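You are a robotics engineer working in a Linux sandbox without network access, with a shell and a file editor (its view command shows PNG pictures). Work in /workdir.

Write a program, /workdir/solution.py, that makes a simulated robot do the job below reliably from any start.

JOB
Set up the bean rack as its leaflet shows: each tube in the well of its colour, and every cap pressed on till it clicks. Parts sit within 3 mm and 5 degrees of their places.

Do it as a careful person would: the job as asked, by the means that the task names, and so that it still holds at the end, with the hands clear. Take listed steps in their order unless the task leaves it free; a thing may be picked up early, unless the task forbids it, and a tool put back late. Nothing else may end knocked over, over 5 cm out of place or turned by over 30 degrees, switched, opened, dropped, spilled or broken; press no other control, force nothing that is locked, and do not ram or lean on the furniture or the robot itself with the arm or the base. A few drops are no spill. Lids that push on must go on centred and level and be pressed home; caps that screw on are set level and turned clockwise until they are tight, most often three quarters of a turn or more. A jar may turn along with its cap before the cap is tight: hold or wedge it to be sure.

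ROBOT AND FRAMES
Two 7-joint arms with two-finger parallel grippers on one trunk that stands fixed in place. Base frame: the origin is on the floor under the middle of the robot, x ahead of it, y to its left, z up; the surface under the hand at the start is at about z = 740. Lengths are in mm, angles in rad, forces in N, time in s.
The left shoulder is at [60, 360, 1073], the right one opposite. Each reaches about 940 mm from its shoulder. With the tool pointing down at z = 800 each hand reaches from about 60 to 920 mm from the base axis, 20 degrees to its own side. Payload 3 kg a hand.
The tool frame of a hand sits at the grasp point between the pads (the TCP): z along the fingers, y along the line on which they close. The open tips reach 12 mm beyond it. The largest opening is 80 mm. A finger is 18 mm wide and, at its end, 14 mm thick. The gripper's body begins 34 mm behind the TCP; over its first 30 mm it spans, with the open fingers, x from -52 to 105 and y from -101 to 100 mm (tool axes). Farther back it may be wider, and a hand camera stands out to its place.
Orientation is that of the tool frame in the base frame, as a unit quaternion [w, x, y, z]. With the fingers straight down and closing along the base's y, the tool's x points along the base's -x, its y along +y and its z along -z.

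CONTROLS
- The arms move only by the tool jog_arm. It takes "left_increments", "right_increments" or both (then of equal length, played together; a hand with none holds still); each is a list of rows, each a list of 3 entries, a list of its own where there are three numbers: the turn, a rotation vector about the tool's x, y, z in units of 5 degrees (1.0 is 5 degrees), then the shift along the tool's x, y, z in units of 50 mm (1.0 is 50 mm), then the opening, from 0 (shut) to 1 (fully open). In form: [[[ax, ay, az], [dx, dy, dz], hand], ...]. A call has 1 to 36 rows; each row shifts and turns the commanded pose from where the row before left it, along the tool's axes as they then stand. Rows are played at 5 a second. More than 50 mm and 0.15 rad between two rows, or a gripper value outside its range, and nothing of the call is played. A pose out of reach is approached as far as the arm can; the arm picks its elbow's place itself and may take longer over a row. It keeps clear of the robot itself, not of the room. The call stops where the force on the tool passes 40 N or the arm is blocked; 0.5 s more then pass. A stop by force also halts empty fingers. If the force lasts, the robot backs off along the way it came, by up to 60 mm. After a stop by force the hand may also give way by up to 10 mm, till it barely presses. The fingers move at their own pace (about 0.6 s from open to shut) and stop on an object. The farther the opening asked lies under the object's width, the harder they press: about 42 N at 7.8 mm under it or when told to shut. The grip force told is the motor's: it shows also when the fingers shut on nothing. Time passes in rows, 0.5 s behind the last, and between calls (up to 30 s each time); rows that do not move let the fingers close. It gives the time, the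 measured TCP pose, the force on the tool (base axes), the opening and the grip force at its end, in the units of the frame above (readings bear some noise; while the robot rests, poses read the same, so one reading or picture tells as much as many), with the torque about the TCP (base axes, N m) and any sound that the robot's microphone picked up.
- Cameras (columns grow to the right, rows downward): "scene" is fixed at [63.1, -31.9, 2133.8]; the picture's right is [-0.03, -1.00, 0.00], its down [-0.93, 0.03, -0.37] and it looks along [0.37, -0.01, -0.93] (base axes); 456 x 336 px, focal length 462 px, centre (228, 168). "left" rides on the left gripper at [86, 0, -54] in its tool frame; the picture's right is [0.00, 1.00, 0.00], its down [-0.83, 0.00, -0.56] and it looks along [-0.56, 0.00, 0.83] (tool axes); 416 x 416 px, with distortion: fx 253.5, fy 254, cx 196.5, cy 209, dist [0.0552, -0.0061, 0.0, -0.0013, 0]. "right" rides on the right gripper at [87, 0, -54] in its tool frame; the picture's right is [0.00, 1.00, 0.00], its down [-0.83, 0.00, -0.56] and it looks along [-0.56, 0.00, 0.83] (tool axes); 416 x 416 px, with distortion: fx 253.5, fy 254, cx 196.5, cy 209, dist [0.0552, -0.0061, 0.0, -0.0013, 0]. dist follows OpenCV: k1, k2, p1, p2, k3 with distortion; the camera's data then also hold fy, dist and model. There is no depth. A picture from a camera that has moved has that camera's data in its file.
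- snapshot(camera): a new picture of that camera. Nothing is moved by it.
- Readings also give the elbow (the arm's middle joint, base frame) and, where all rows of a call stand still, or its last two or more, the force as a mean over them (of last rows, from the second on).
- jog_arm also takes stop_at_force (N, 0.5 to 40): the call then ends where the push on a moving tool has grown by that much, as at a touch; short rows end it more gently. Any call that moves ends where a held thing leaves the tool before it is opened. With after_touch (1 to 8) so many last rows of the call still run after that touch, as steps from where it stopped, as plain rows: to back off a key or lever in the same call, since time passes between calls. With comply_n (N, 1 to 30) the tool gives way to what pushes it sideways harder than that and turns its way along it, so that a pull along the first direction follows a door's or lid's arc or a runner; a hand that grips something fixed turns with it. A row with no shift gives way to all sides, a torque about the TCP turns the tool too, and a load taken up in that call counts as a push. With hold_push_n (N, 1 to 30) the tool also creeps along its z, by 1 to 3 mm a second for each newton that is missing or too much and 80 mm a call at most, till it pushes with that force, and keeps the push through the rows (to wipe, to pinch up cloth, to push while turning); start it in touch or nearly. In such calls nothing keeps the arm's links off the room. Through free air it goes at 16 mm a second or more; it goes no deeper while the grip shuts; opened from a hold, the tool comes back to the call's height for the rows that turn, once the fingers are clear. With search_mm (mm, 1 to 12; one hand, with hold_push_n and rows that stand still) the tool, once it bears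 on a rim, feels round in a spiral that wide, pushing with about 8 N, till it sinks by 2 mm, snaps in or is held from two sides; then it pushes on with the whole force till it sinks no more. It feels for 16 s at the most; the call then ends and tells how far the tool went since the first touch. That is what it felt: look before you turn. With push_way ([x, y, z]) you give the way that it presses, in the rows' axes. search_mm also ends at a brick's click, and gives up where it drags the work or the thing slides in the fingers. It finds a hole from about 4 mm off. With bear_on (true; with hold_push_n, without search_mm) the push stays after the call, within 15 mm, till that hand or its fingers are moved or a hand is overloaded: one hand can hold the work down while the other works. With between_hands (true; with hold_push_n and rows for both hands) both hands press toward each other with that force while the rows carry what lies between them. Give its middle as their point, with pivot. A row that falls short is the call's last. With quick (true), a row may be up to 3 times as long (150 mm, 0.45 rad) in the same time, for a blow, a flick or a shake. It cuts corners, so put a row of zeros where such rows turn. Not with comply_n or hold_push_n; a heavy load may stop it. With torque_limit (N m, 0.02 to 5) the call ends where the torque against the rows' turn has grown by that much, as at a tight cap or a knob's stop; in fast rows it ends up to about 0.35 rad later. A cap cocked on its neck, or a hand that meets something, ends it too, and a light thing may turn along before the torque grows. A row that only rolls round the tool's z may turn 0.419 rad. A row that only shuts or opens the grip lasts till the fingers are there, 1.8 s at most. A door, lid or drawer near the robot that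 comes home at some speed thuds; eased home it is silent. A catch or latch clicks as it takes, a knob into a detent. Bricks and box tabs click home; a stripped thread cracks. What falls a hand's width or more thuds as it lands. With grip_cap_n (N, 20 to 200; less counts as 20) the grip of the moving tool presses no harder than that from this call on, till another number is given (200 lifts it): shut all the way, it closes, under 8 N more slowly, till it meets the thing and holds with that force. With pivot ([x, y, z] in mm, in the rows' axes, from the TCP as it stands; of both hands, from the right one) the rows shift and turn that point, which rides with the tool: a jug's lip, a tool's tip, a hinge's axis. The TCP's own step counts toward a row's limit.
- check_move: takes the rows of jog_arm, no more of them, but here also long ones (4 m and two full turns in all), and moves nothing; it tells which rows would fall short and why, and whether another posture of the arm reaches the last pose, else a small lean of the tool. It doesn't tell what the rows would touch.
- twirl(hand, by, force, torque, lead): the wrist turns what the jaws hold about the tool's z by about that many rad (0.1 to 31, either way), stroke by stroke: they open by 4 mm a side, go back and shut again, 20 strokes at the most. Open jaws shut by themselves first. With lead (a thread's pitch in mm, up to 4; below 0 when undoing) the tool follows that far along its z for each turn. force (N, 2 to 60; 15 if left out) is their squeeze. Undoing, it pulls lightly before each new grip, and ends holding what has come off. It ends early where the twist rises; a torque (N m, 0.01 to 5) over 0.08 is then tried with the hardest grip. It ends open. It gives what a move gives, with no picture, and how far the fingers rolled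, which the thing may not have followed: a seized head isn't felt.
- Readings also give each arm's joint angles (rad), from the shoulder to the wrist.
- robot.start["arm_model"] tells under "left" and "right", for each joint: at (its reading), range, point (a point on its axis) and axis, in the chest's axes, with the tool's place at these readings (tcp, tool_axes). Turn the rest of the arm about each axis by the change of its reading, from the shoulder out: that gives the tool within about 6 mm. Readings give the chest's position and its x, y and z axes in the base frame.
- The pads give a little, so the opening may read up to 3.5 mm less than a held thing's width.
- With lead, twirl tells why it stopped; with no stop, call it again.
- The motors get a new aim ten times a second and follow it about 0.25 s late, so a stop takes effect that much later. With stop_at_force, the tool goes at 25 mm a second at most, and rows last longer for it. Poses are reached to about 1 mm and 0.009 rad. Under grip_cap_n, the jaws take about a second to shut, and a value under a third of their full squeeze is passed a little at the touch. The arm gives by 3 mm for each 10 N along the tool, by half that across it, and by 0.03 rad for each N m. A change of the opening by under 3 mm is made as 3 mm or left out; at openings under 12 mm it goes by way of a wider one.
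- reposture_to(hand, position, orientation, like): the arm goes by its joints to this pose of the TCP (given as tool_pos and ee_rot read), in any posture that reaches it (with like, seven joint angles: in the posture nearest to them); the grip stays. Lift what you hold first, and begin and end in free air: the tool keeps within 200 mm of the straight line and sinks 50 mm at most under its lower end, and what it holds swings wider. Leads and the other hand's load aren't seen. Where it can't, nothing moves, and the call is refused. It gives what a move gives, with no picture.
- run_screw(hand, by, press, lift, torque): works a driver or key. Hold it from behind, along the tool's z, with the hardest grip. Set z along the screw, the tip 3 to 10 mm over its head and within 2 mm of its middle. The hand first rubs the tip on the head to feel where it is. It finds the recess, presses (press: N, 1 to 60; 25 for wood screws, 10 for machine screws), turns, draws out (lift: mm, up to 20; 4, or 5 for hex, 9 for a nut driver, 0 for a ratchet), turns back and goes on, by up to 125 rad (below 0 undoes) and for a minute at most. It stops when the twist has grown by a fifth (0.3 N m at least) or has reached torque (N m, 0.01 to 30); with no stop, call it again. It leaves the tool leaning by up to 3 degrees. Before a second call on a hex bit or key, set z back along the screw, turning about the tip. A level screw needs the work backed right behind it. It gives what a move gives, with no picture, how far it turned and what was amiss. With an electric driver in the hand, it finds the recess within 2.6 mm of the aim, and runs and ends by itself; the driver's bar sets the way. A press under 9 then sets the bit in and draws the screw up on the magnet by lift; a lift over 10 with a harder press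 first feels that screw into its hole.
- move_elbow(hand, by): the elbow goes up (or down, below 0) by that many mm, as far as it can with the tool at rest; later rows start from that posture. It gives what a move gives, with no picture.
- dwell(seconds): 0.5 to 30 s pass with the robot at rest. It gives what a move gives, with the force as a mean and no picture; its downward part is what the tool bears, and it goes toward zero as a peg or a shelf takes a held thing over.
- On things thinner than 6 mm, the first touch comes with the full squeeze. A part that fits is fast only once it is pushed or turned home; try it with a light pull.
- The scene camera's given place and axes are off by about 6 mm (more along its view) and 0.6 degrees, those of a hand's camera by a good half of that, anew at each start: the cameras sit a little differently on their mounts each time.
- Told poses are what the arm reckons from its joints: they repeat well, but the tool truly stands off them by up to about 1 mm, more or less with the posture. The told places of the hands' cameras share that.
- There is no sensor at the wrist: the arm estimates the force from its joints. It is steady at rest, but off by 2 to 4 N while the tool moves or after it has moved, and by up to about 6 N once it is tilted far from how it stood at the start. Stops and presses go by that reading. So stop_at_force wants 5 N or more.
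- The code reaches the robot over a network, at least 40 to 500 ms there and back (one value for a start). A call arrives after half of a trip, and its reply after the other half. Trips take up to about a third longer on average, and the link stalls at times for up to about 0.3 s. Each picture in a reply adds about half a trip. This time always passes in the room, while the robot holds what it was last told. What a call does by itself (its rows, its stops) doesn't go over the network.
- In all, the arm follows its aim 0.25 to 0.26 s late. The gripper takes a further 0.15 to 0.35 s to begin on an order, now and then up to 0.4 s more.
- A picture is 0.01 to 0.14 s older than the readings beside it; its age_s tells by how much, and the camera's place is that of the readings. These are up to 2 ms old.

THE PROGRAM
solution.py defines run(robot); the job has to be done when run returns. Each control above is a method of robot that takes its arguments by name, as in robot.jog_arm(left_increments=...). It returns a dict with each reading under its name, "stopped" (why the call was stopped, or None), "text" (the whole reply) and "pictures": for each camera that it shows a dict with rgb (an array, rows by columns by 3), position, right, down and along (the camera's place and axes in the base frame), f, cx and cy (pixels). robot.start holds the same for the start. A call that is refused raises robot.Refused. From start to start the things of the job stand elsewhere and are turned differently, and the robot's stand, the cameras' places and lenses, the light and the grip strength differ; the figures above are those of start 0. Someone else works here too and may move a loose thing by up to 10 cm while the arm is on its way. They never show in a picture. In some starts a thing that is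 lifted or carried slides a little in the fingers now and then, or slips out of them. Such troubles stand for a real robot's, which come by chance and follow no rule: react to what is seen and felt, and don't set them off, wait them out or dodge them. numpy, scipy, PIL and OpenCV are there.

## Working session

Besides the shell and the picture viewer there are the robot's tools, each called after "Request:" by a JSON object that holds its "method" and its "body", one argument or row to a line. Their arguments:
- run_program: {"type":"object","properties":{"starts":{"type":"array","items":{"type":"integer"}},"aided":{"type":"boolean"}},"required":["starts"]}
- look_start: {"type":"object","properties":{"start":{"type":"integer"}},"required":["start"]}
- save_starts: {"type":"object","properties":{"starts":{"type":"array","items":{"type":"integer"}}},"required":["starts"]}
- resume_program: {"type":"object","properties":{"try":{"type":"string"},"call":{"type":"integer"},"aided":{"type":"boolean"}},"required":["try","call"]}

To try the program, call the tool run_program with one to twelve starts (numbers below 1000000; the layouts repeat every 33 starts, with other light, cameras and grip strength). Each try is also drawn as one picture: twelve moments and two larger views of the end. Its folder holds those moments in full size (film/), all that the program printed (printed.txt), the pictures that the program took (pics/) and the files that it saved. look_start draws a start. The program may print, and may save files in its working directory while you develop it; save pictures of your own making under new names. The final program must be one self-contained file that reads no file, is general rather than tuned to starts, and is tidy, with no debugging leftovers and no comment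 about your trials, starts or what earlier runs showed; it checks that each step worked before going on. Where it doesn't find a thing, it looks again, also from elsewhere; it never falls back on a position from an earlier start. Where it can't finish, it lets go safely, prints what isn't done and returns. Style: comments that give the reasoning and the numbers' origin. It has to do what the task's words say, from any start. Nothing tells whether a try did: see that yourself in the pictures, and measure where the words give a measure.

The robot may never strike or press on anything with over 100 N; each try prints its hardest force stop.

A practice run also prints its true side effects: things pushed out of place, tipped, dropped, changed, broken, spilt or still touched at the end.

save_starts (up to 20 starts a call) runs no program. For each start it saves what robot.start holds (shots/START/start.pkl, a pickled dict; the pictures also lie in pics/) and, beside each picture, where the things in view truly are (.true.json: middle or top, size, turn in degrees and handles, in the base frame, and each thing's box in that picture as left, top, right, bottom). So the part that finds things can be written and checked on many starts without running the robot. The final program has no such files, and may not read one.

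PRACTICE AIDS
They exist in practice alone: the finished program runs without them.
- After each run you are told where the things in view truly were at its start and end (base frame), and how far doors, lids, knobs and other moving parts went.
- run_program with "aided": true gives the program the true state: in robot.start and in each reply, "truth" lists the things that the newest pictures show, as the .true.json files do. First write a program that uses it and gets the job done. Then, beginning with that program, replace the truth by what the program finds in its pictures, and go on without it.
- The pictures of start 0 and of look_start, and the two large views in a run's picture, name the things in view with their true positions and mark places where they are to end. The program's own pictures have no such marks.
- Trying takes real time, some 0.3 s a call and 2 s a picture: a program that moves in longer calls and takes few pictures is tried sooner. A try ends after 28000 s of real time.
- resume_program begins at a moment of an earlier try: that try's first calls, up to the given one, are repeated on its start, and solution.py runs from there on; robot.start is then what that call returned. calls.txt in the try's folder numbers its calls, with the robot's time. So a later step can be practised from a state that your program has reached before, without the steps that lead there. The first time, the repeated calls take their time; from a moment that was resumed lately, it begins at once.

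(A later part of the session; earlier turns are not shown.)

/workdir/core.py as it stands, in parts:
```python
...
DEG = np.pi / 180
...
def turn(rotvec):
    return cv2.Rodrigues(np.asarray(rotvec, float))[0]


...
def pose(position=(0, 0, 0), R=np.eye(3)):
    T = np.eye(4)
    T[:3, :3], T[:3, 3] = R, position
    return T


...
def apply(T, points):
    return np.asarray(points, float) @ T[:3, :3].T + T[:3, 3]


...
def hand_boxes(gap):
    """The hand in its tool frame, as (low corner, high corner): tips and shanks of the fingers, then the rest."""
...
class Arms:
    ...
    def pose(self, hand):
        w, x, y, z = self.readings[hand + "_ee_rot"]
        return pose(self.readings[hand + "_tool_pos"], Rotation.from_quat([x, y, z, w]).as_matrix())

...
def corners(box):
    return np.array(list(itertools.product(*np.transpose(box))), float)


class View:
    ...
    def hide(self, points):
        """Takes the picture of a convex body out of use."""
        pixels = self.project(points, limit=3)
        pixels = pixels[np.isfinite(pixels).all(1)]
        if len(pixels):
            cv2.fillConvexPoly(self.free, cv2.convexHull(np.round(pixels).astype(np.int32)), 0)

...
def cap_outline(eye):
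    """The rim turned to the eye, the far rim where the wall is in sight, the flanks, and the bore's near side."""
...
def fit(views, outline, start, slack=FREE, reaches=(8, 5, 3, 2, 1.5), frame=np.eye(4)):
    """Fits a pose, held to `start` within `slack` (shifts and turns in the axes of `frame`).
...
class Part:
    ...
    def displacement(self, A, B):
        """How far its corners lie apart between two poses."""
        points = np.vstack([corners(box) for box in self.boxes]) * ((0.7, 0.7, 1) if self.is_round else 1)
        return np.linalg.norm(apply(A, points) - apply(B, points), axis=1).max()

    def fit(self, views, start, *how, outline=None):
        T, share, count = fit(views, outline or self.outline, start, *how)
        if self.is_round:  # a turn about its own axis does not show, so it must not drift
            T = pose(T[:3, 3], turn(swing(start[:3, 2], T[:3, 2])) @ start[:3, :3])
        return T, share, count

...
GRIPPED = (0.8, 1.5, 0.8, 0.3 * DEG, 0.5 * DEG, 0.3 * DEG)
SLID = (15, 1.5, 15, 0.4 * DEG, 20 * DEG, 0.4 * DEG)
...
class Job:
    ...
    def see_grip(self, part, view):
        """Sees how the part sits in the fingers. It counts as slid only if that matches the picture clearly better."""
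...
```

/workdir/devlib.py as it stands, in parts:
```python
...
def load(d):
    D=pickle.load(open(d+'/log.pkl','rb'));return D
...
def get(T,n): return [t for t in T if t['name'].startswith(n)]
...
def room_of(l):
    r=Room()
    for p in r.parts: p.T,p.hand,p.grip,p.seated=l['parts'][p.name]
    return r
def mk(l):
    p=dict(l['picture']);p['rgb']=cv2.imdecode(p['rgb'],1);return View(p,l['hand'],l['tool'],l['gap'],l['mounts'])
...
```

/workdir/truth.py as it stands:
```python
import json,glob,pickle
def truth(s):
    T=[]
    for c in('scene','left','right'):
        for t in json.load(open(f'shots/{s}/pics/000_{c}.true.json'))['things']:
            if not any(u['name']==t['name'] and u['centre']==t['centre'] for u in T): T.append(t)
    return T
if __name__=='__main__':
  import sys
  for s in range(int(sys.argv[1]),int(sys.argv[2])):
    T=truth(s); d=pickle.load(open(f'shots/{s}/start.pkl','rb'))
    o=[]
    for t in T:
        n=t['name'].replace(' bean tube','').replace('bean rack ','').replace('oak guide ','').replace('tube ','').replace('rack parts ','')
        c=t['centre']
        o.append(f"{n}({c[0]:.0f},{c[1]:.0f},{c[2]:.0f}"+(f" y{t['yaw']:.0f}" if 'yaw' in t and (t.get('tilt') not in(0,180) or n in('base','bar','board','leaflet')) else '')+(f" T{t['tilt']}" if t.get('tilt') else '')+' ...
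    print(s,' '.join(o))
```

```bash
cd /workdir && cat > t28.py <<'E'
from devlib import *
from multiprocessing import Pool
# see_grip for caps, with variants of the outline; truth from aided logs
def anyo(eye): return [p[:3]+('any' if p[3]=='white' else p[3],) for p in cap_outline(eye)]
def allany(eye): return [p[:3]+('any',) for p in cap_outline(eye)]
class A_: pass
def one(d):
    cv2.setNumThreads(1);out=[]
    L=load(d)['log']
    for i,l in enumerate(L):
        if l['tag'] not in('line_up','hand_over','see_offer') or not l['truth']: continue
        r=room_of(l);u=next((p for p in r.caps if p.hand),None);ts=get(l['truth'],'tube cap')
        if not u or not ts: continue
        tool=l['tool'] if l['tag']!='see_offer' else L[i-1]['tool'];v=mk(l)
        if l['tag']=='see_offer':
            for box in hand_boxes(35)[:4]: v.hide(apply(tool,corners(box)))
        g=u.grip;P=tool@g;t=min(ts,key=lambda t:np.linalg.norm(t['centre']-P[:3,3]))
        def err(T): return round(np.linalg.norm(T[:3,3]-t['centre']),1),round(abs(np.degrees(np.arccos(np.clip(T[2,2],-1,1)))-t['tilt']))
        if err(P)[0]>25: continue
        j=Job.__new__(Job);j.arms=A_();j.arms.pose=lambda h:tool;row=[d[-3:],i,l['tag'],err(P)]
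        for o in (cap_outline,anyo,allany):
            u.outline=o;u.grip=g;j.see_grip(u,v);row.append(err(tool@u.grip))
        out.append(row)
    return out
if __name__=='__main__':
    R=sum(Pool(2).map(one,sorted(glob.glob('runs/02[01]_*')),1),[]);pickle.dump(R,open('data/capgrips.pkl','wb'))
    for tag in('line_up','hand_over','see_offer'):
        E=np.array([r[3:] for r in R if r[2]==tag]);print(tag,len(E),'mean',E.mean(0).ravel(),'bad',((E[...,0]>3.5)|(E[...,1]>6)).sum(0))
    for r in R:
        if any(e[0]>3.5 or e[1]>6 for e in r[3:]): print(*r[:3],np.ravel(r[3:]))
E
time OMP_NUM_THREADS=1 python3 t28.py
```

```text
line_up 109 mean [1.5 0.4 1.4 1.4 1.4 1.3 1.4 1.3] bad [2 3 3 3]
hand_over 14 mean [2.  1.4 3.5 2.3 2.5 0.4 2.3 0.9] bad [1 4 2 3]
see_offer 12 mean [2.7 1.4 2.3 0.6 2.9 0.6 2.9 0.6] bad [2 2 4 4]
123 62 line_up [ 2.1  4.   2.5 21.   2.1 22.   2.1 22. ]
123 63 line_up [2.7 7.  2.5 8.  2.5 8.  2.5 8. ]
126 69 hand_over [0.9 0.  3.1 1.  3.6 0.  5.8 0. ]
126 74 hand_over [1.1 0.  4.4 0.  3.1 0.  2.2 0. ]
126 75 see_offer [4.4 0.  4.4 0.  1.1 0.  1.1 0. ]
103 83 hand_over [ 0.4  0.  11.9 15.   0.8  1.   0.8  1. ]
103 84 hand_over [11.3 15.  10.6 14.   1.   1.   0.6  1. ]
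103 85 see_offer [10.6 14.   2.9  4.   3.6  4.   3.6  4. ]
103 86 hand_over [3.  3.  3.6 0.  1.4 1.  1.4 1. ]
103 136 hand_over [0.6 0.  0.9 0.  2.6 1.  3.6 2. ]
103 137 see_offer [0.9 0.  2.1 0.  3.7 0.  3.7 0. ]
104 43 see_offer [0.6 0.  1.3 0.  4.8 1.  4.8 1. ]
106 37 line_up [2.1 1.  3.6 6.  3.7 6.  3.7 6. ]
106 60 hand_over [1.6 1.  2.8 1.  6.  1.  5.6 1. ]
106 62 line_up [4.6 1.  1.2 1.  1.1 1.  1.1 1. ]
111 57 see_offer [2.6 0.  1.8 0.  4.8 1.  4.8 1. ]
135 52 see_offer [1.6 0.  5.  0.  1.7 0.  1.7 0. ]
real	0m44.045s
user	1m20.748s
sys	0m0.307s
```

```bash
cd /workdir && cat > t29.py <<'E'
from t28 import *
def one(d):
    cv2.setNumThreads(1);out=[]
    L=load(d)['log']
    for i,l in enumerate(L):
        if l['tag'] not in('line_up','hand_over','see_offer') or not l['truth']: continue
        r=room_of(l);u=next((p for p in r.caps if p.hand),None);ts=get(l['truth'],'tube cap')
        if not u or not ts: continue
        tool=l['tool'] if l['tag']!='see_offer' else L[i-1]['tool'];v=mk(l)
        if l['tag']=='see_offer':
            for box in hand_boxes(35)[:4]: v.hide(apply(tool,corners(box)))
        g=u.grip;P=tool@g;t=min(ts,key=lambda t:np.linalg.norm(t['centre']-P[:3,3]))
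        def err(T): return round(np.linalg.norm(T[:3,3]-t['centre']),1),round(abs(np.degrees(np.arccos(np.clip(T[2,2],-1,1)))-t['tilt']))
        if err(P)[0]>25: continue
        row=[d[-3:],i,l['tag'],err(P)]
        for o in (cap_outline,anyo):
            u.outline=o;res=[u.fit([v],P,GRIPPED,(3,2,1.5),tool)]
            for angle,along,across in itertools.product((0,-10,10,-20,20),(0,6,12,18,-6),(0,-7,7)):
                res.append(u.fit([v],tool@pose((across,0,along),turn(Y*angle*DEG))@g,SLID,(5,3,2,1.5),tool))
            row.append(np.array([(x[1],x[2],*err(x[0]),u.displacement(P,x[0])) for x in res]))
        out.append(row)
    return out
if __name__=='__main__':
    R=sum(Pool(2).map(one,sorted(glob.glob('runs/02[01]_*')+glob.glob('runs/01[789]_*')),1),[]);pickle.dump(R,open('data/capgrips.pkl','wb'))
E
time OMP_NUM_THREADS=1 python3 t29.py; cat > t30.py <<'E'
import pickle,numpy as np
np.set_printoptions(suppress=True,precision=2,linewidth=200)
R=pickle.load(open('data/capgrips.pkl','rb'));print(len(R))
def f(x): return f"{x[0]:.2f}/{x[1]:.0f} e{x[2]:.1f},{x[3]:.0f}"
for r in R:
    o=[]
    for a in r[4:]:
        m=(a[:,0]-.3)*a[:,1];k=1+m[1:].argmax();o.append((a[0],a[k],m[k]/max(m[0],1)))
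    if r[3][0]>3.5 or r[3][1]>6 or any(x[2]>1.25 and (x[1][2]>3.5 or x[1][3]>6) for x in o): print(r[0],r[1],r[2][:4],f"P{r[3][0]},{r[3][1]}",*[f"| {f(a)} > {f(b)} d{b[4]:.0f} x{c:.1f}" for a,b,c in o])
E
python3 t30.py
```

```text
292
t67 40 line P2.4,7 | 0.68/38 e1.8,7 > 0.94/36 e0.6,3 d6 x1.6 | 0.74/39 e1.7,7 > 0.95/38 e0.6,3 d6 x1.4
t73 41 line P5.8,7 | 0.50/36 e3.5,7 > 0.91/34 e0.6,3 d10 x2.9 | 0.53/36 e3.5,7 > 0.91/34 e0.6,3 d10 x2.5
t75 65 line P7.5,11 | 0.51/41 e5.7,11 > 0.92/39 e1.5,3 d11 x2.8 | 0.51/41 e5.6,11 > 0.95/38 e1.5,3 d11 x2.8
t75 66 line P9.4,15 | 0.55/40 e9.5,15 > 0.92/38 e1.4,3 d15 x2.4 | 0.53/40 e9.7,15 > 0.92/37 e1.4,3 d15 x2.5
t76 108 line P3.4,16 | 0.65/40 e2.7,16 > 0.85/41 e2.7,0 d7 x1.6 | 0.57/40 e2.5,16 > 0.85/41 e2.5,0 d7 x2.1
t78 50 hand P1.0,0 | 0.40/43 e1.5,0 > 0.45/47 e3.7,1 d4 x1.7 | 0.67/46 e2.7,0 > 0.75/48 e4.7,1 d5 x1.3
t78 55 line P1.6,1 | 0.58/38 e0.9,1 > 0.86/37 e1.1,1 d3 x2.0 | 0.74/38 e1.0,0 > 0.80/59 e66.0,15 d68 x1.8
t80 74 line P1.1,0 | 0.65/34 e0.8,2 > 0.71/38 e4.7,31 d14 x1.3 | 0.79/34 e0.6,2 > 0.91/33 e5.6,2 d7 x1.2
t81 68 line P2.0,5 | 0.66/38 e2.4,5 > 0.86/37 e3.1,17 d9 x1.5 | 0.71/38 e2.5,4 > 0.95/37 e1.6,0 d2 x1.5
t81 69 line P3.0,10 | 0.74/35 e2.8,12 > 0.78/40 e11.9,14 d13 x1.2 | 0.89/35 e2.8,12 > 0.92/38 e2.1,1 d11 x1.2
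t81 81 hand P0.5,0 | 0.65/46 e2.2,0 > 0.78/46 e3.5,0 d3 x1.4 | 0.57/46 e1.8,0 > 0.63/57 e17.4,0 d20 x1.5
t81 82 see_ P3.1,0 | 0.27/41 e2.7,0 > 0.62/37 e13.6,0 d17 x11.9 | 0.42/38 e1.7,0 > 0.87/39 e3.3,0 d6 x4.8
t81 83 line P4.1,2 | 0.16/37 e2.9,2 > 0.97/39 e1.0,0 d5 x26.3 | 0.14/36 e3.0,2 > 0.97/39 e1.0,0 d5 x26.3
t85 51 hand P1.7,0 | 0.69/45 e1.6,0 > 0.77/47 e3.7,0 d5 x1.3 | 0.71/45 e1.1,0 > 0.74/46 e3.4,0 d5 x1.1
t85 52 see_ P1.6,0 | 0.35/37 e0.7,0 > 0.72/39 e4.2,0 d8 x8.6 | 0.70/37 e1.3,0 > 0.70/44 e5.2,0 d9 x1.2
t86 71 hand P0.9,0 | 0.38/45 e1.0,0 > 0.44/54 e14.2,0 d15 x2.2 | 0.59/46 e1.9,0 > 0.69/49 e5.5,0 d7 x1.5
t86 72 hand P13.9,2 | 0.37/54 e14.1,2 > 0.65/43 e1.5,0 d15 x4.0 | 0.44/54 e14.1,2 > 0.98/48 e5.8,0 d15 x4.2
t86 73 hand P1.5,0 | 0.55/44 e1.4,0 > 0.60/48 e5.5,1 d7 x1.4 | 0.64/44 e1.6,0 > 0.79/47 e5.4,0 d6 x1.5
t86 74 see_ P1.4,0 | 0.42/36 e2.2,0 > 0.61/38 e6.0,1 d7 x2.8 | 0.86/37 e0.8,0 > 0.79/39 e2.0,1 d3 x0.9
t86 78 hand P1.2,1 | 0.38/45 e2.5,0 > 0.50/46 e5.1,0 d4 x2.6 | 0.69/45 e3.5,0 > 0.74/47 e5.5,0 d5 x1.2
t86 79 see_ P5.1,0 | 0.17/40 e4.2,0 > 0.68/34 e7.2,1 d12 x12.8 | 0.17/41 e4.5,0 > 0.80/35 e0.5,1 d6 x17.5
t86 80 line P3.9,1 | 0.19/36 e3.0,0 > 0.97/38 e1.4,1 d5 x25.6 | 0.22/36 e3.3,0 > 0.92/38 e1.4,1 d5 x23.6
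t87 85 line P3.0,1 | 0.50/38 e2.6,1 > 0.73/41 e7.8,23 d13 x2.3 | 0.82/39 e3.3,2 > 0.92/39 e2.9,4 d2 x1.2
t88 86 line P0.5,0 | 0.86/36 e1.2,2 > 0.75/52 e20.7,23 d26 x1.2 | 0.78/36 e1.2,1 > 0.82/51 e17.6,23 d23 x1.6
t90 197 hand P0.4,0 | 0.33/46 e1.2,0 > 0.47/47 e4.6,2 d5 x6.6 | 0.72/47 e2.3,0 > 0.74/47 e4.8,0 d5 x1.1
t92 238 hand P0.5,0 | 0.61/44 e1.8,0 > 0.64/47 e4.4,2 d5 x1.2 | 0.78/45 e1.7,0 > 0.91/45 e3.9,1 d4 x1.3
t92 239 see_ P2.6,0 | 0.50/36 e2.1,1 > 0.55/38 e12.9,0 d12 x1.3 | 0.61/36 e1.5,0 > 0.80/35 e1.5,2 d5 x1.6
t92 260 line P1.6,0 | 0.76/38 e1.9,1 > 0.81/42 e6.8,4 d7 x1.2 | 0.66/38 e3.1,0 > 0.88/42 e6.4,4 d6 x1.8
t93 105 hand P1.1,1 | 0.47/45 e1.7,1 > 0.63/46 e4.2,2 d5 x2.0 | 0.72/46 e2.2,0 > 0.85/47 e3.9,1 d5 x1.3
t93 106 see_ P1.7,1 | 0.37/38 e1.2,1 > 0.62/39 e5.4,4 d7 x4.7 | 0.71/38 e1.0,1 > 0.77/39 e1.5,2 d2 x1.2
t94 223 hand P2.4,0 | 0.55/47 e0.7,0 > 0.81/52 e4.4,0 d6 x2.2 | 0.66/47 e1.1,0 > 0.79/52 e3.8,0 d6 x1.5
t94 224 hand P4.4,0 | 0.78/51 e3.8,0 > 0.80/50 e3.3,0 d1 x1.0 | 0.86/50 e3.5,0 > 0.85/53 e3.3,0 d1 x1.0
t94 225 see_ P3.8,0 | 0.40/40 e2.5,0 > 0.71/41 e8.9,0 d11 x4.2 | 0.45/40 e2.5,0 > 0.85/40 e3.0,0 d6 x3.7
t96 77 line P3.3,12 | 0.36/39 e5.5,12 > 0.62/42 e14.2,2 d17 x5.8 | 0.49/39 e4.9,12 > 0.79/38 e2.8,2 d5 x2.5
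t96 89 hand P1.4,0 | 0.36/44 e1.2,0 > 0.48/50 e8.1,0 d11 x3.2 | 0.58/45 e1.2,0 > 0.69/48 e4.6,1 d6 x1.5
t96 108 hand P0.8,0 | 0.37/46 e1.3,1 > 0.67/51 e6.9,2 d8 x5.8 | 0.53/47 e1.7,1 > 0.71/51 e6.8,1 d8 x1.9
t96 109 see_ P0.8,0 | 0.50/40 e1.0,0 > 0.62/40 e10.5,5 d13 x1.6 | 0.74/39 e1.0,0 > 0.79/43 e1.5,0 d1 x1.2
123 62 line P2.1,4 | 0.64/36 e1.8,4 > 0.81/36 e2.5,21 d11 x1.5 | 0.72/36 e1.8,4 > 0.97/36 e2.1,22 d10 x1.6
123 63 line P2.7,7 | 0.92/26 e2.5,8 > 1.00/36 e1.3,1 d11 x1.6 | 0.92/26 e2.5,8 > 1.00/36 e1.3,1 d11 x1.6
126 69 hand P0.9,0 | 0.47/47 e3.1,1 > 0.63/49 e7.5,2 d8 x2.1 | 0.51/47 e3.6,0 > 0.71/49 e6.3,0 d6 x2.1
126 74 hand P1.1,0 | 0.76/42 e3.2,0 > 0.85/47 e4.4,0 d4 x1.3 | 0.76/42 e3.1,0 > 0.83/46 e4.2,0 d4 x1.2
126 75 see_ P4.4,0 | 0.27/37 e3.8,0 > 0.70/40 e2.2,0 d7 x16.0 | 0.31/35 e4.5,0 > 0.87/38 e1.1,0 d5 x21.6
103 83 hand P0.4,0 | 0.55/51 e2.4,0 > 0.78/54 e4.0,1 d4 x2.0 | 0.94/49 e0.8,1 > 0.96/50 e1.0,1 d1 x1.1
103 84 hand P11.3,15 | 0.81/32 e11.4,15 > 0.87/47 e10.6,14 d1 x1.6 | 0.66/29 e9.1,15 > 0.92/49 e0.6,1 d15 x2.9
103 85 see_ P10.6,14 | 0.29/41 e10.7,14 > 0.95/38 e2.8,4 d19 x24.6 | 0.24/41 e10.3,14 > 0.89/38 e3.6,4 d19 x22.6
103 86 hand P3.0,3 | 0.53/47 e1.0,3 > 0.79/52 e3.6,0 d8 x2.3 | 0.85/48 e1.4,1 > 0.89/54 e3.3,0 d7 x1.2
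103 136 hand P0.6,0 | 0.53/43 e0.9,0 > 0.67/42 e20.9,1 d25 x1.5 | 0.54/46 e2.6,1 > 0.74/47 e1.9,0 d2 x1.9
103 137 see_ P0.9,0 | 0.53/38 e2.1,0 > 0.62/39 e17.3,0 d21 x1.4 | 0.58/38 e1.4,0 > 0.79/39 e3.7,0 d5 x1.8
104 43 see_ P0.6,0 | 0.54/37 e1.3,0 > 0.69/39 e5.0,3 d6 x1.7 | 0.75/36 e2.3,0 > 0.89/36 e4.8,1 d5 x1.3
104 50 hand P1.5,0 | 0.48/42 e0.8,0 > 0.62/47 e3.6,1 d5 x2.0 | 0.74/43 e0.9,0 > 0.85/47 e3.1,0 d5 x1.4
104 51 see_ P0.8,0 | 0.32/38 e0.6,0 > 0.65/40 e14.1,0 d15 x14.0 | 0.66/35 e2.0,0 > 0.78/36 e3.7,2 d5 x1.4
106 37 line P2.1,1 | 0.74/35 e1.3,1 > 0.95/38 e3.6,6 d4 x1.6 | 0.74/35 e1.3,1 > 0.95/38 e3.7,6 d4 x1.6
106 60 hand P1.6,1 | 0.51/45 e2.8,1 > 0.58/45 e6.1,1 d6 x1.3 | 0.53/45 e3.6,1 > 0.79/47 e6.0,1 d6 x2.2
106 61 see_ P2.8,1 | 0.40/35 e2.7,1 > 0.76/33 e3.8,2 d7 x4.3 | 0.46/35 e2.8,1 > 0.85/33 e2.5,0 d6 x3.3
106 62 line P4.6,1 | 0.50/36 e2.8,2 > 1.00/36 e1.4,1 d4 x3.5 | 0.44/36 e3.0,2 > 0.94/36 e1.2,1 d4 x4.5
108 47 line P3.4,1 | 0.64/36 e1.4,1 > 0.74/35 e2.6,32 d13 x1.3 | 0.75/36 e1.9,1 > 0.91/35 e0.7,1 d3 x1.3
110 40 line P1.0,0 | 0.63/35 e0.2,0 > 0.78/46 e15.9,18 d22 x1.9 | 0.72/36 e0.4,0 > 0.97/35 e0.8,0 d3 x1.5
110 49 hand P1.1,0 | 0.55/44 e0.8,0 > 0.60/47 e4.0,1 d6 x1.3 | 0.62/47 e1.0,0 > 0.73/48 e3.3,0 d4 x1.4
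111 56 hand P1.2,0 | 0.50/44 e2.6,0 > 0.57/47 e5.2,1 d5 x1.5 | 0.70/46 e2.7,0 > 0.78/49 e5.9,0 d6 x1.3
111 57 see_ P2.6,0 | 0.43/37 e1.8,0 > 0.62/39 e5.9,2 d9 x2.5 | 0.58/36 e1.8,0 > 0.86/36 e4.8,1 d7 x2.0
135 52 see_ P1.6,0 | 0.49/35 e5.0,0 > 0.52/44 e17.0,0 d20 x1.5 | 0.44/36 e1.7,0 > 0.73/37 e6.4,0 d7 x3.1
t99 70 hand P0.5,0 | 0.51/45 e0.8,1 > 0.79/48 e2.8,1 d3 x2.5 | 0.53/47 e1.5,1 > 0.69/49 e5.3,2 d6 x1.8
t99 71 see_ P2.8,1 | 0.28/36 e2.5,1 > 0.57/42 e13.9,3 d15 x11.4 | 0.43/37 e1.8,1 > 0.75/40 e3.3,2 d5 x3.7
real	3m4.871s
user	5m58.362s
sys	0m1.017s
```

```bash
cd /workdir && ls && wc -l src/*.py && cat build.sh && cat ed.py
```

```text
bak
build.sh
cam0.py
core.py
data
dev_common.py
dev_drop.py
dev_e1.py
dev_e2.py
dev_e3.py
dev_e4.py
dev_e5.py
dev_e6.py
dev_e7.py
dev_job.py
dev_survey.py
devlib.py
e1.py
e2.py
e3.py
e4.py
e5.py
e6.py
e7.py
e8.py
e9.py
ed.py
geo.pkl
geo_fit.py
lib0.py
m.png
m1.png
mk_surv.py
mont.py
pics
plan_pic.py
prof1.py
runs
shots
sim.py
sim1.py
simcase.py
solution.py
src
start0
t.py
t10.py
t11.py
t12.py
t13.py
t14.py
t15.py
t16.py
t17.py
t18.py
t19.py
t2.py
t20.py
t21.py
t22.py
t23.py
t24.py
t25.py
t26.py
t27.py
t28.py
t29.py
t3.py
t30.py
t4.py
t5.py
t6.py
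t7.py
t8.py
t9.py
tmp_plan.png
tr.py
tr2.py
truth.py
v
   119 src/a_head.py
    58 src/a_parts.py
   114 src/b_arms.py
   287 src/c_vision.py
   317 src/d_find.py
   275 src/e_room.py
   329 src/f_plan.py
   575 src/g_job.py
  2074 total
#!/bin/bash
# usage: build.sh [dev files...]
cd /workdir; cat src/*.py "$@" > solution.py; python3 -c "import ast;ast.parse(open('solution.py').read())"
def sub(f,a,b):
    f='/workdir/'+f;s=open(f).read();assert s.count(a)==1,(f,a,s.count(a));open(f,'w').write(s.replace(a,b))
def between(f,a,b,new):
    f='/workdir/'+f;s=open(f).read();assert s.count(a)==1,(f,a,s.count(a));i=s.index(a);j=s.index(b,i) if b else len(s);open(f,'w').write(s[:i]+new+s[j:])
A,B,C,D,E,F,G=['src/'+n+'.py' for n in 'a_head b_arms c_vision d_find e_room f_plan g_job'.split()]
```

```bash
cd /workdir && cat src/a_head.py src/a_parts.py src/b_arms.py
```

```text
"""Sets up the bean rack in the leaflet's order: base, guide bar, tubes, caps.

Lengths are in mm, forces in N, angles in rad. Poses are 4 x 4 matrices in the robot's base frame.
"""
import itertools
from collections import namedtuple
from contextlib import contextmanager, suppress
from functools import lru_cache

import cv2
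import numpy as np
from scipy.ndimage import gaussian_filter1d, maximum_filter
from scipy.spatial.transform import Rotation

HANDS = ("left", "right")
SIDE = {"left": 1, "right": -1}
OTHER = {"left": "right", "right": "left"}
X, Y, Z = np.eye(3)
DOWN = np.diag([-1.0, 1.0, -1.0])  # fingers down, camera on the robot's side
DEG = np.pi / 180


class Trouble(Exception):
    """A step did not work out."""


# ---------------------------------------------------------------- geometry

def unit(v):
    return v / (np.linalg.norm(v, axis=-1, keepdims=True) + 1e-12)


def turn(rotvec):
    return cv2.Rodrigues(np.asarray(rotvec, float))[0]


def rotvec(R):
    return Rotation.from_matrix(R).as_rotvec()


def pose(position=(0, 0, 0), R=np.eye(3)):
    T = np.eye(4)
    T[:3, :3], T[:3, 3] = R, position
    return T


def nudge(step):
    """The pose of a six-vector: a shift, then a rotation vector."""
    return pose(step[:3], turn(step[3:]))


def inverse(T):
    return pose(-T[:3, :3].T @ T[:3, 3], T[:3, :3].T)


def apply(T, points):
    return np.asarray(points, float) @ T[:3, :3].T + T[:3, 3]


def shifted(T, by):
    return pose(T[:3, 3] + by, T[:3, :3])


def distance(A, B):
    return np.linalg.norm(A[:3, 3] - B[:3, 3])


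def angle_between(A, B):
    return np.linalg.norm(rotvec(A[:3, :3].T @ B[:3, :3]))


def swing(a, b):
    """The rotation vector of the shortest turn from direction a to direction b."""
    axis = np.cross(a, b)
    return unit(axis) * np.arctan2(np.linalg.norm(axis), a @ b)


def axes(z, x):
    """A rotation with this z axis and its x axis as near to x as can be."""
    z = unit(np.asarray(z, float))
    x = unit(x - z * (z @ x))
    return np.column_stack([x, np.cross(z, x), z])


def heading(yaw):
    return np.array([np.cos(yaw), np.sin(yaw), 0.0])


def tool_pose(position, yaw=0.0, tilt=0.0):
    """Fingers down, turned about the vertical, then tilted about their closing line (above 0: camera up)."""
    return pose(position, turn(Z * yaw) @ DOWN @ turn(Y * tilt))


def lean_and_yaw(T):
    lean = swing(-Z, T[:3, 2])
    x = turn(-lean) @ T[:3, 0]
    return lean, np.arctan2(-x[1], -x[0])


def lean_of(tool):
    return np.arccos(np.clip(-tool[2, 2], -1, 1))


def wrapped(angle):
    return (angle + np.pi) % (2 * np.pi) - np.pi


def segment(A, B, step, long_way=False):
    """Poses from A (left out) to B, a row apart. The wrist may roll the long way round."""
    (lean_a, yaw_a), (lean_b, yaw_b) = lean_and_yaw(A), lean_and_yaw(B)
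    roll = wrapped(yaw_b - yaw_a)
    if long_way:
        roll -= np.sign(roll) * 2 * np.pi
    way = B[:3, 3] - A[:3, 3]
    angle = abs(roll) + np.linalg.norm(lean_b - lean_a)
    count = int(np.ceil(max(1, np.linalg.norm(way) / step, angle / 0.14)))  # a row may turn 0.15 rad
    return [pose(A[:3, 3] + way * t, turn(lean_a + (lean_b - lean_a) * t) @ turn(Z * (yaw_a + roll * t)) @ DOWN)
            for t in np.arange(1, count + 1) / count]


# ---------------------------------------------------------------- the things of the job
# All sizes were measured in calibrated hand-camera pictures.

TABLE = 740.0
BOARD = TABLE + 16
BOARD_HALF = (290.0, 130.0)  # the board's origin is in the middle of its upper face; its y points away from the robot
LEAFLET_HALF_WIDTH, LEAFLET_LENGTH, LEAFLET_LEAN = 210.0, 297.0, 27 * DEG  # origin in the middle of its foot
COLOURS = ("red", "yellow", "green", "blue", "purple")  # the wells' order along x, and the leaflet's order
PITCH = 50.0

# Base: origin on the wooden block, over the middle well; the labels lie towards -y.
BASE_HEIGHT = 19.0
WELL_RADIUS, WELL_DEPTH = 15.9, 7.0
BLOCK_HALF = (121.0, 23.0)
LABEL_Y, LABEL_HALF = -34.0, (21.0, 8.5)
POST_X, SHOULDER, PIN_TOP = 132.0, 32.0, 46.0

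# Bar: origin in the middle of its upper face. It starts on two rests of 9 mm that are part of the board.
BAR_HALF, BAR_THICK = (143.0, 23.0), 10.0
HOLE_RADIUS, PIN_HOLE_RADIUS = 15.7, 4.6
WEB = 22.5  # between fingers in two holes: 18.6 mm of wood, and the pads' edges meet the curved walls sooner
BAR_ON_RESTS = BOARD + 9 + BAR_THICK
BAR_SEAT = pose(Z * (SHOULDER + BAR_THICK))

# Tube: origin in its middle, z towards the foil. The beans end 9 mm above the band and 22 mm below it.
TUBE_RADIUS, TUBE_HALF, FOIL_RADIUS = 15.0, 47.5, 14.4
BAND = (-22.5, 30.5)
BAND_MIDDLE = sum(BAND) / 2
REVERSED = pose(R=turn(np.pi * X))
TUBE_REVERSED = pose(2 * BAND_MIDDLE * Z) @ REVERSED  # the same band with the foil at its other end

# Cap: origin in its middle, z towards the closed end.
CAP_RADIUS, CAP_BORE, CAP_HALF = 18.0, 15.6, 9.0
CAP_SEAT = pose(Z * (TUBE_HALF + 4 - CAP_HALF))  # once it has clicked, its top lies 4 mm over the foil
LEANING_TILT = 35 * DEG  # within 5 degrees, when it leans from the table on the board's edge
LEANING_HEIGHT = TABLE + CAP_RADIUS * np.sin(LEANING_TILT) + CAP_HALF * np.cos(LEANING_TILT)

# Bands and labels as (hue in degrees, its tolerance, least saturation). Wood has hue 30 and stays under 0.6.
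PAINT = {"red": (2, 14, 0.48), "yellow": (46, 13, 0.68), "green": (118, 38, 0.3),
         "blue": (222, 20, 0.44), "purple": (282, 28, 0.3)}


def well_x(colour):
    return PITCH * (COLOURS.index(colour) - 2)


def hand_boxes(gap):
    """The hand in its tool frame, as (low corner, high corner): tips and shanks of the fingers, then the rest."""
    fingers = [((-9, 0, -7), (9, 15, 12)), ((-10, 6, -17), (10, 22, -7)), ((-11, 10, -36), (11, 28, -17))]
    boxes = [np.sort((np.array(box) + Y * gap / 2) * (1, side, 1), axis=0) for box in fingers for side in (-1, 1)]
    return boxes + [np.array(box, float) for box in (
        ((-28, -102, -105), (28, 102, -34)),    # body
        ((-53, -16, -72), (-28, 16, -35)),      # box on its back
        ((28, -7, -100), (76, 7, -68)),         # camera stalk
        ((72, -16, -90), (106, 16, -42)),       # camera
        ((-60, -60, -170), (60, 60, -105)))]    # flange


# ---------------------------------------------------------------- arms

class Chain:
    """The joints of one arm, to foresee whether it can follow a path."""

    def __init__(self, model, chest):
        self.at, self.range = np.array(model["at"]), np.array(model["range"])
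        self.point = apply(chest, model["point"])
        self.axis = unit(np.array(model["axis"]) @ chest[:3, :3].T)
        self.tool = chest @ pose(model["tcp"], np.array(model["tool_axes"]).T)

    def forward(self, q):
        """The tool's pose, and each joint's point and axis."""
        R, p, points, directions = np.eye(3), np.zeros(3), [], []
        for point, axis, angle in zip(self.point, self.axis, q - self.at):
            points.append(R @ point + p)
            directions.append(R @ axis)
            R = R @ turn(axis * angle)
            p = points[-1] - R @ point
        return pose(p, R) @ self.tool, np.array(points), np.array(directions)

    def follow(self, q, path):
        """Joint angles along the path by least joint motion, or None where a joint or the reach runs out."""
        track = []
        for goal in path:
            for _ in range(8):
                T, points, directions = self.forward(q)
                error = np.r_[(goal[:3, 3] - T[:3, 3]) / 300,
                              cv2.Rodrigues(goal[:3, :3] @ T[:3, :3].T)[0].ravel()]
                if np.linalg.norm(error) < 0.004:
                    break
                J = np.vstack([np.cross(directions, T[:3, 3] - points).T / 300, directions.T])
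                q = q + J.T @ np.linalg.solve(J @ J.T + 2e-3 * np.eye(6), error)
                q = np.clip(q, self.range[:, 0] + 0.1, self.range[:, 1] - 0.1)
                q[3] = max(q[3], 0.65)  # a straighter elbow is singular and feels forces badly
            else:
                return None
            track.append(q)
        return track


class Arms:
    """Moves the arms and keeps their newest readings."""

    def __init__(self, robot):
        self.robot, self.readings = robot, dict(robot.start)
        chest = pose(robot.start["chest position"], np.array(robot.start["chest axes"]).T)
        self.chain = {h: Chain(robot.start["arm_model"][h], chest) for h in HANDS}
        self.aim = {h: self.pose(h) for h in HANDS}
        self.opening = {h: min(self.gap(h), 80.0) for h in HANDS}
        self.clicked = False

    def pose(self, hand):
        w, x, y, z = self.readings[hand + "_ee_rot"]
        return pose(self.readings[hand + "_tool_pos"], Rotation.from_quat([x, y, z, w]).as_matrix())

    def joints(self, hand):
        return np.array(self.readings[hand + "_joint angles"])

    def gap(self, hand):
        return self.readings[hand + "_finger_gap"]

    def force(self, hand):
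        return np.array(self.readings[hand + "_force"])

    def rows(self, hand, path):
        rows, last = [], self.aim[hand]
        for T in path:
            step = inverse(last) @ T
            rows.append([(rotvec(step[:3, :3]) / (5 * DEG)).tolist(), (step[:3, 3] / 50).tolist(),
                         self.opening[hand] / 80])
            last = T
        return rows

    def note(self, reply):
        self.readings.update(reply)
        self.clicked |= any(sound in str(reply.get("heard")) for sound in ("snap", "click"))
        return reply

    def play(self, hand, path, **options):
        """Plays the path. Returns why it ended early, or None."""
        for first in range(0, len(path), 36):
            part = path[first:first + 36]
            stop = self.note(self.robot.jog_arm(**{hand + "_increments": self.rows(hand, part)}, **options))["stopped"]
            # Rows add to the commanded pose, which is known unless the arm was stopped or gave way.
            self.aim[hand] = self.pose(hand) if stop or "hold_push_n" in options else part[-1]
            if stop:
                return stop
        return None

    def travel(self, hand, path):
        """Plays a path through free air, and lets the next one make up for what the arm is off at its end."""
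        stop, T = self.play(hand, path), self.pose(hand)
        miss = inverse(self.aim[hand]) @ T
        miss = np.r_[miss[:3, 3], rotvec(miss[:3, :3])]
        # Up to 3 mm is friction, which changes with the next move; making up for all of it would overshoot.
        slight = np.linalg.norm(miss[:3]) < 3 and np.linalg.norm(miss[3:]) < 1.5 * DEG
        self.aim[hand] = self.aim[hand] @ nudge(miss / 2) if slight else T
        if stop or distance(path[-1], T) > 15 or angle_between(path[-1], T) > 5 * DEG:
            raise Trouble(f"the {hand} arm did not get there: {stop or 'it fell short'}")

    def line(self, hand, goal, step=40, **options):
        return self.play(hand, segment(self.aim[hand], goal, step), **options)

    def grip(self, hand, opening, **options):
        self.opening[hand] = opening
        return self.play(hand, [self.aim[hand]], **options)

    def reposture(self, hand, goal, joints):
        x, y, z, w = Rotation.from_matrix(goal[:3, :3]).as_quat()
        self.note(self.robot.reposture_to(hand=hand, position=goal[:3, 3].tolist(), orientation=[w, x, y, z],
                                          like=joints.tolist()))
        self.aim[hand] = self.pose(hand)
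```

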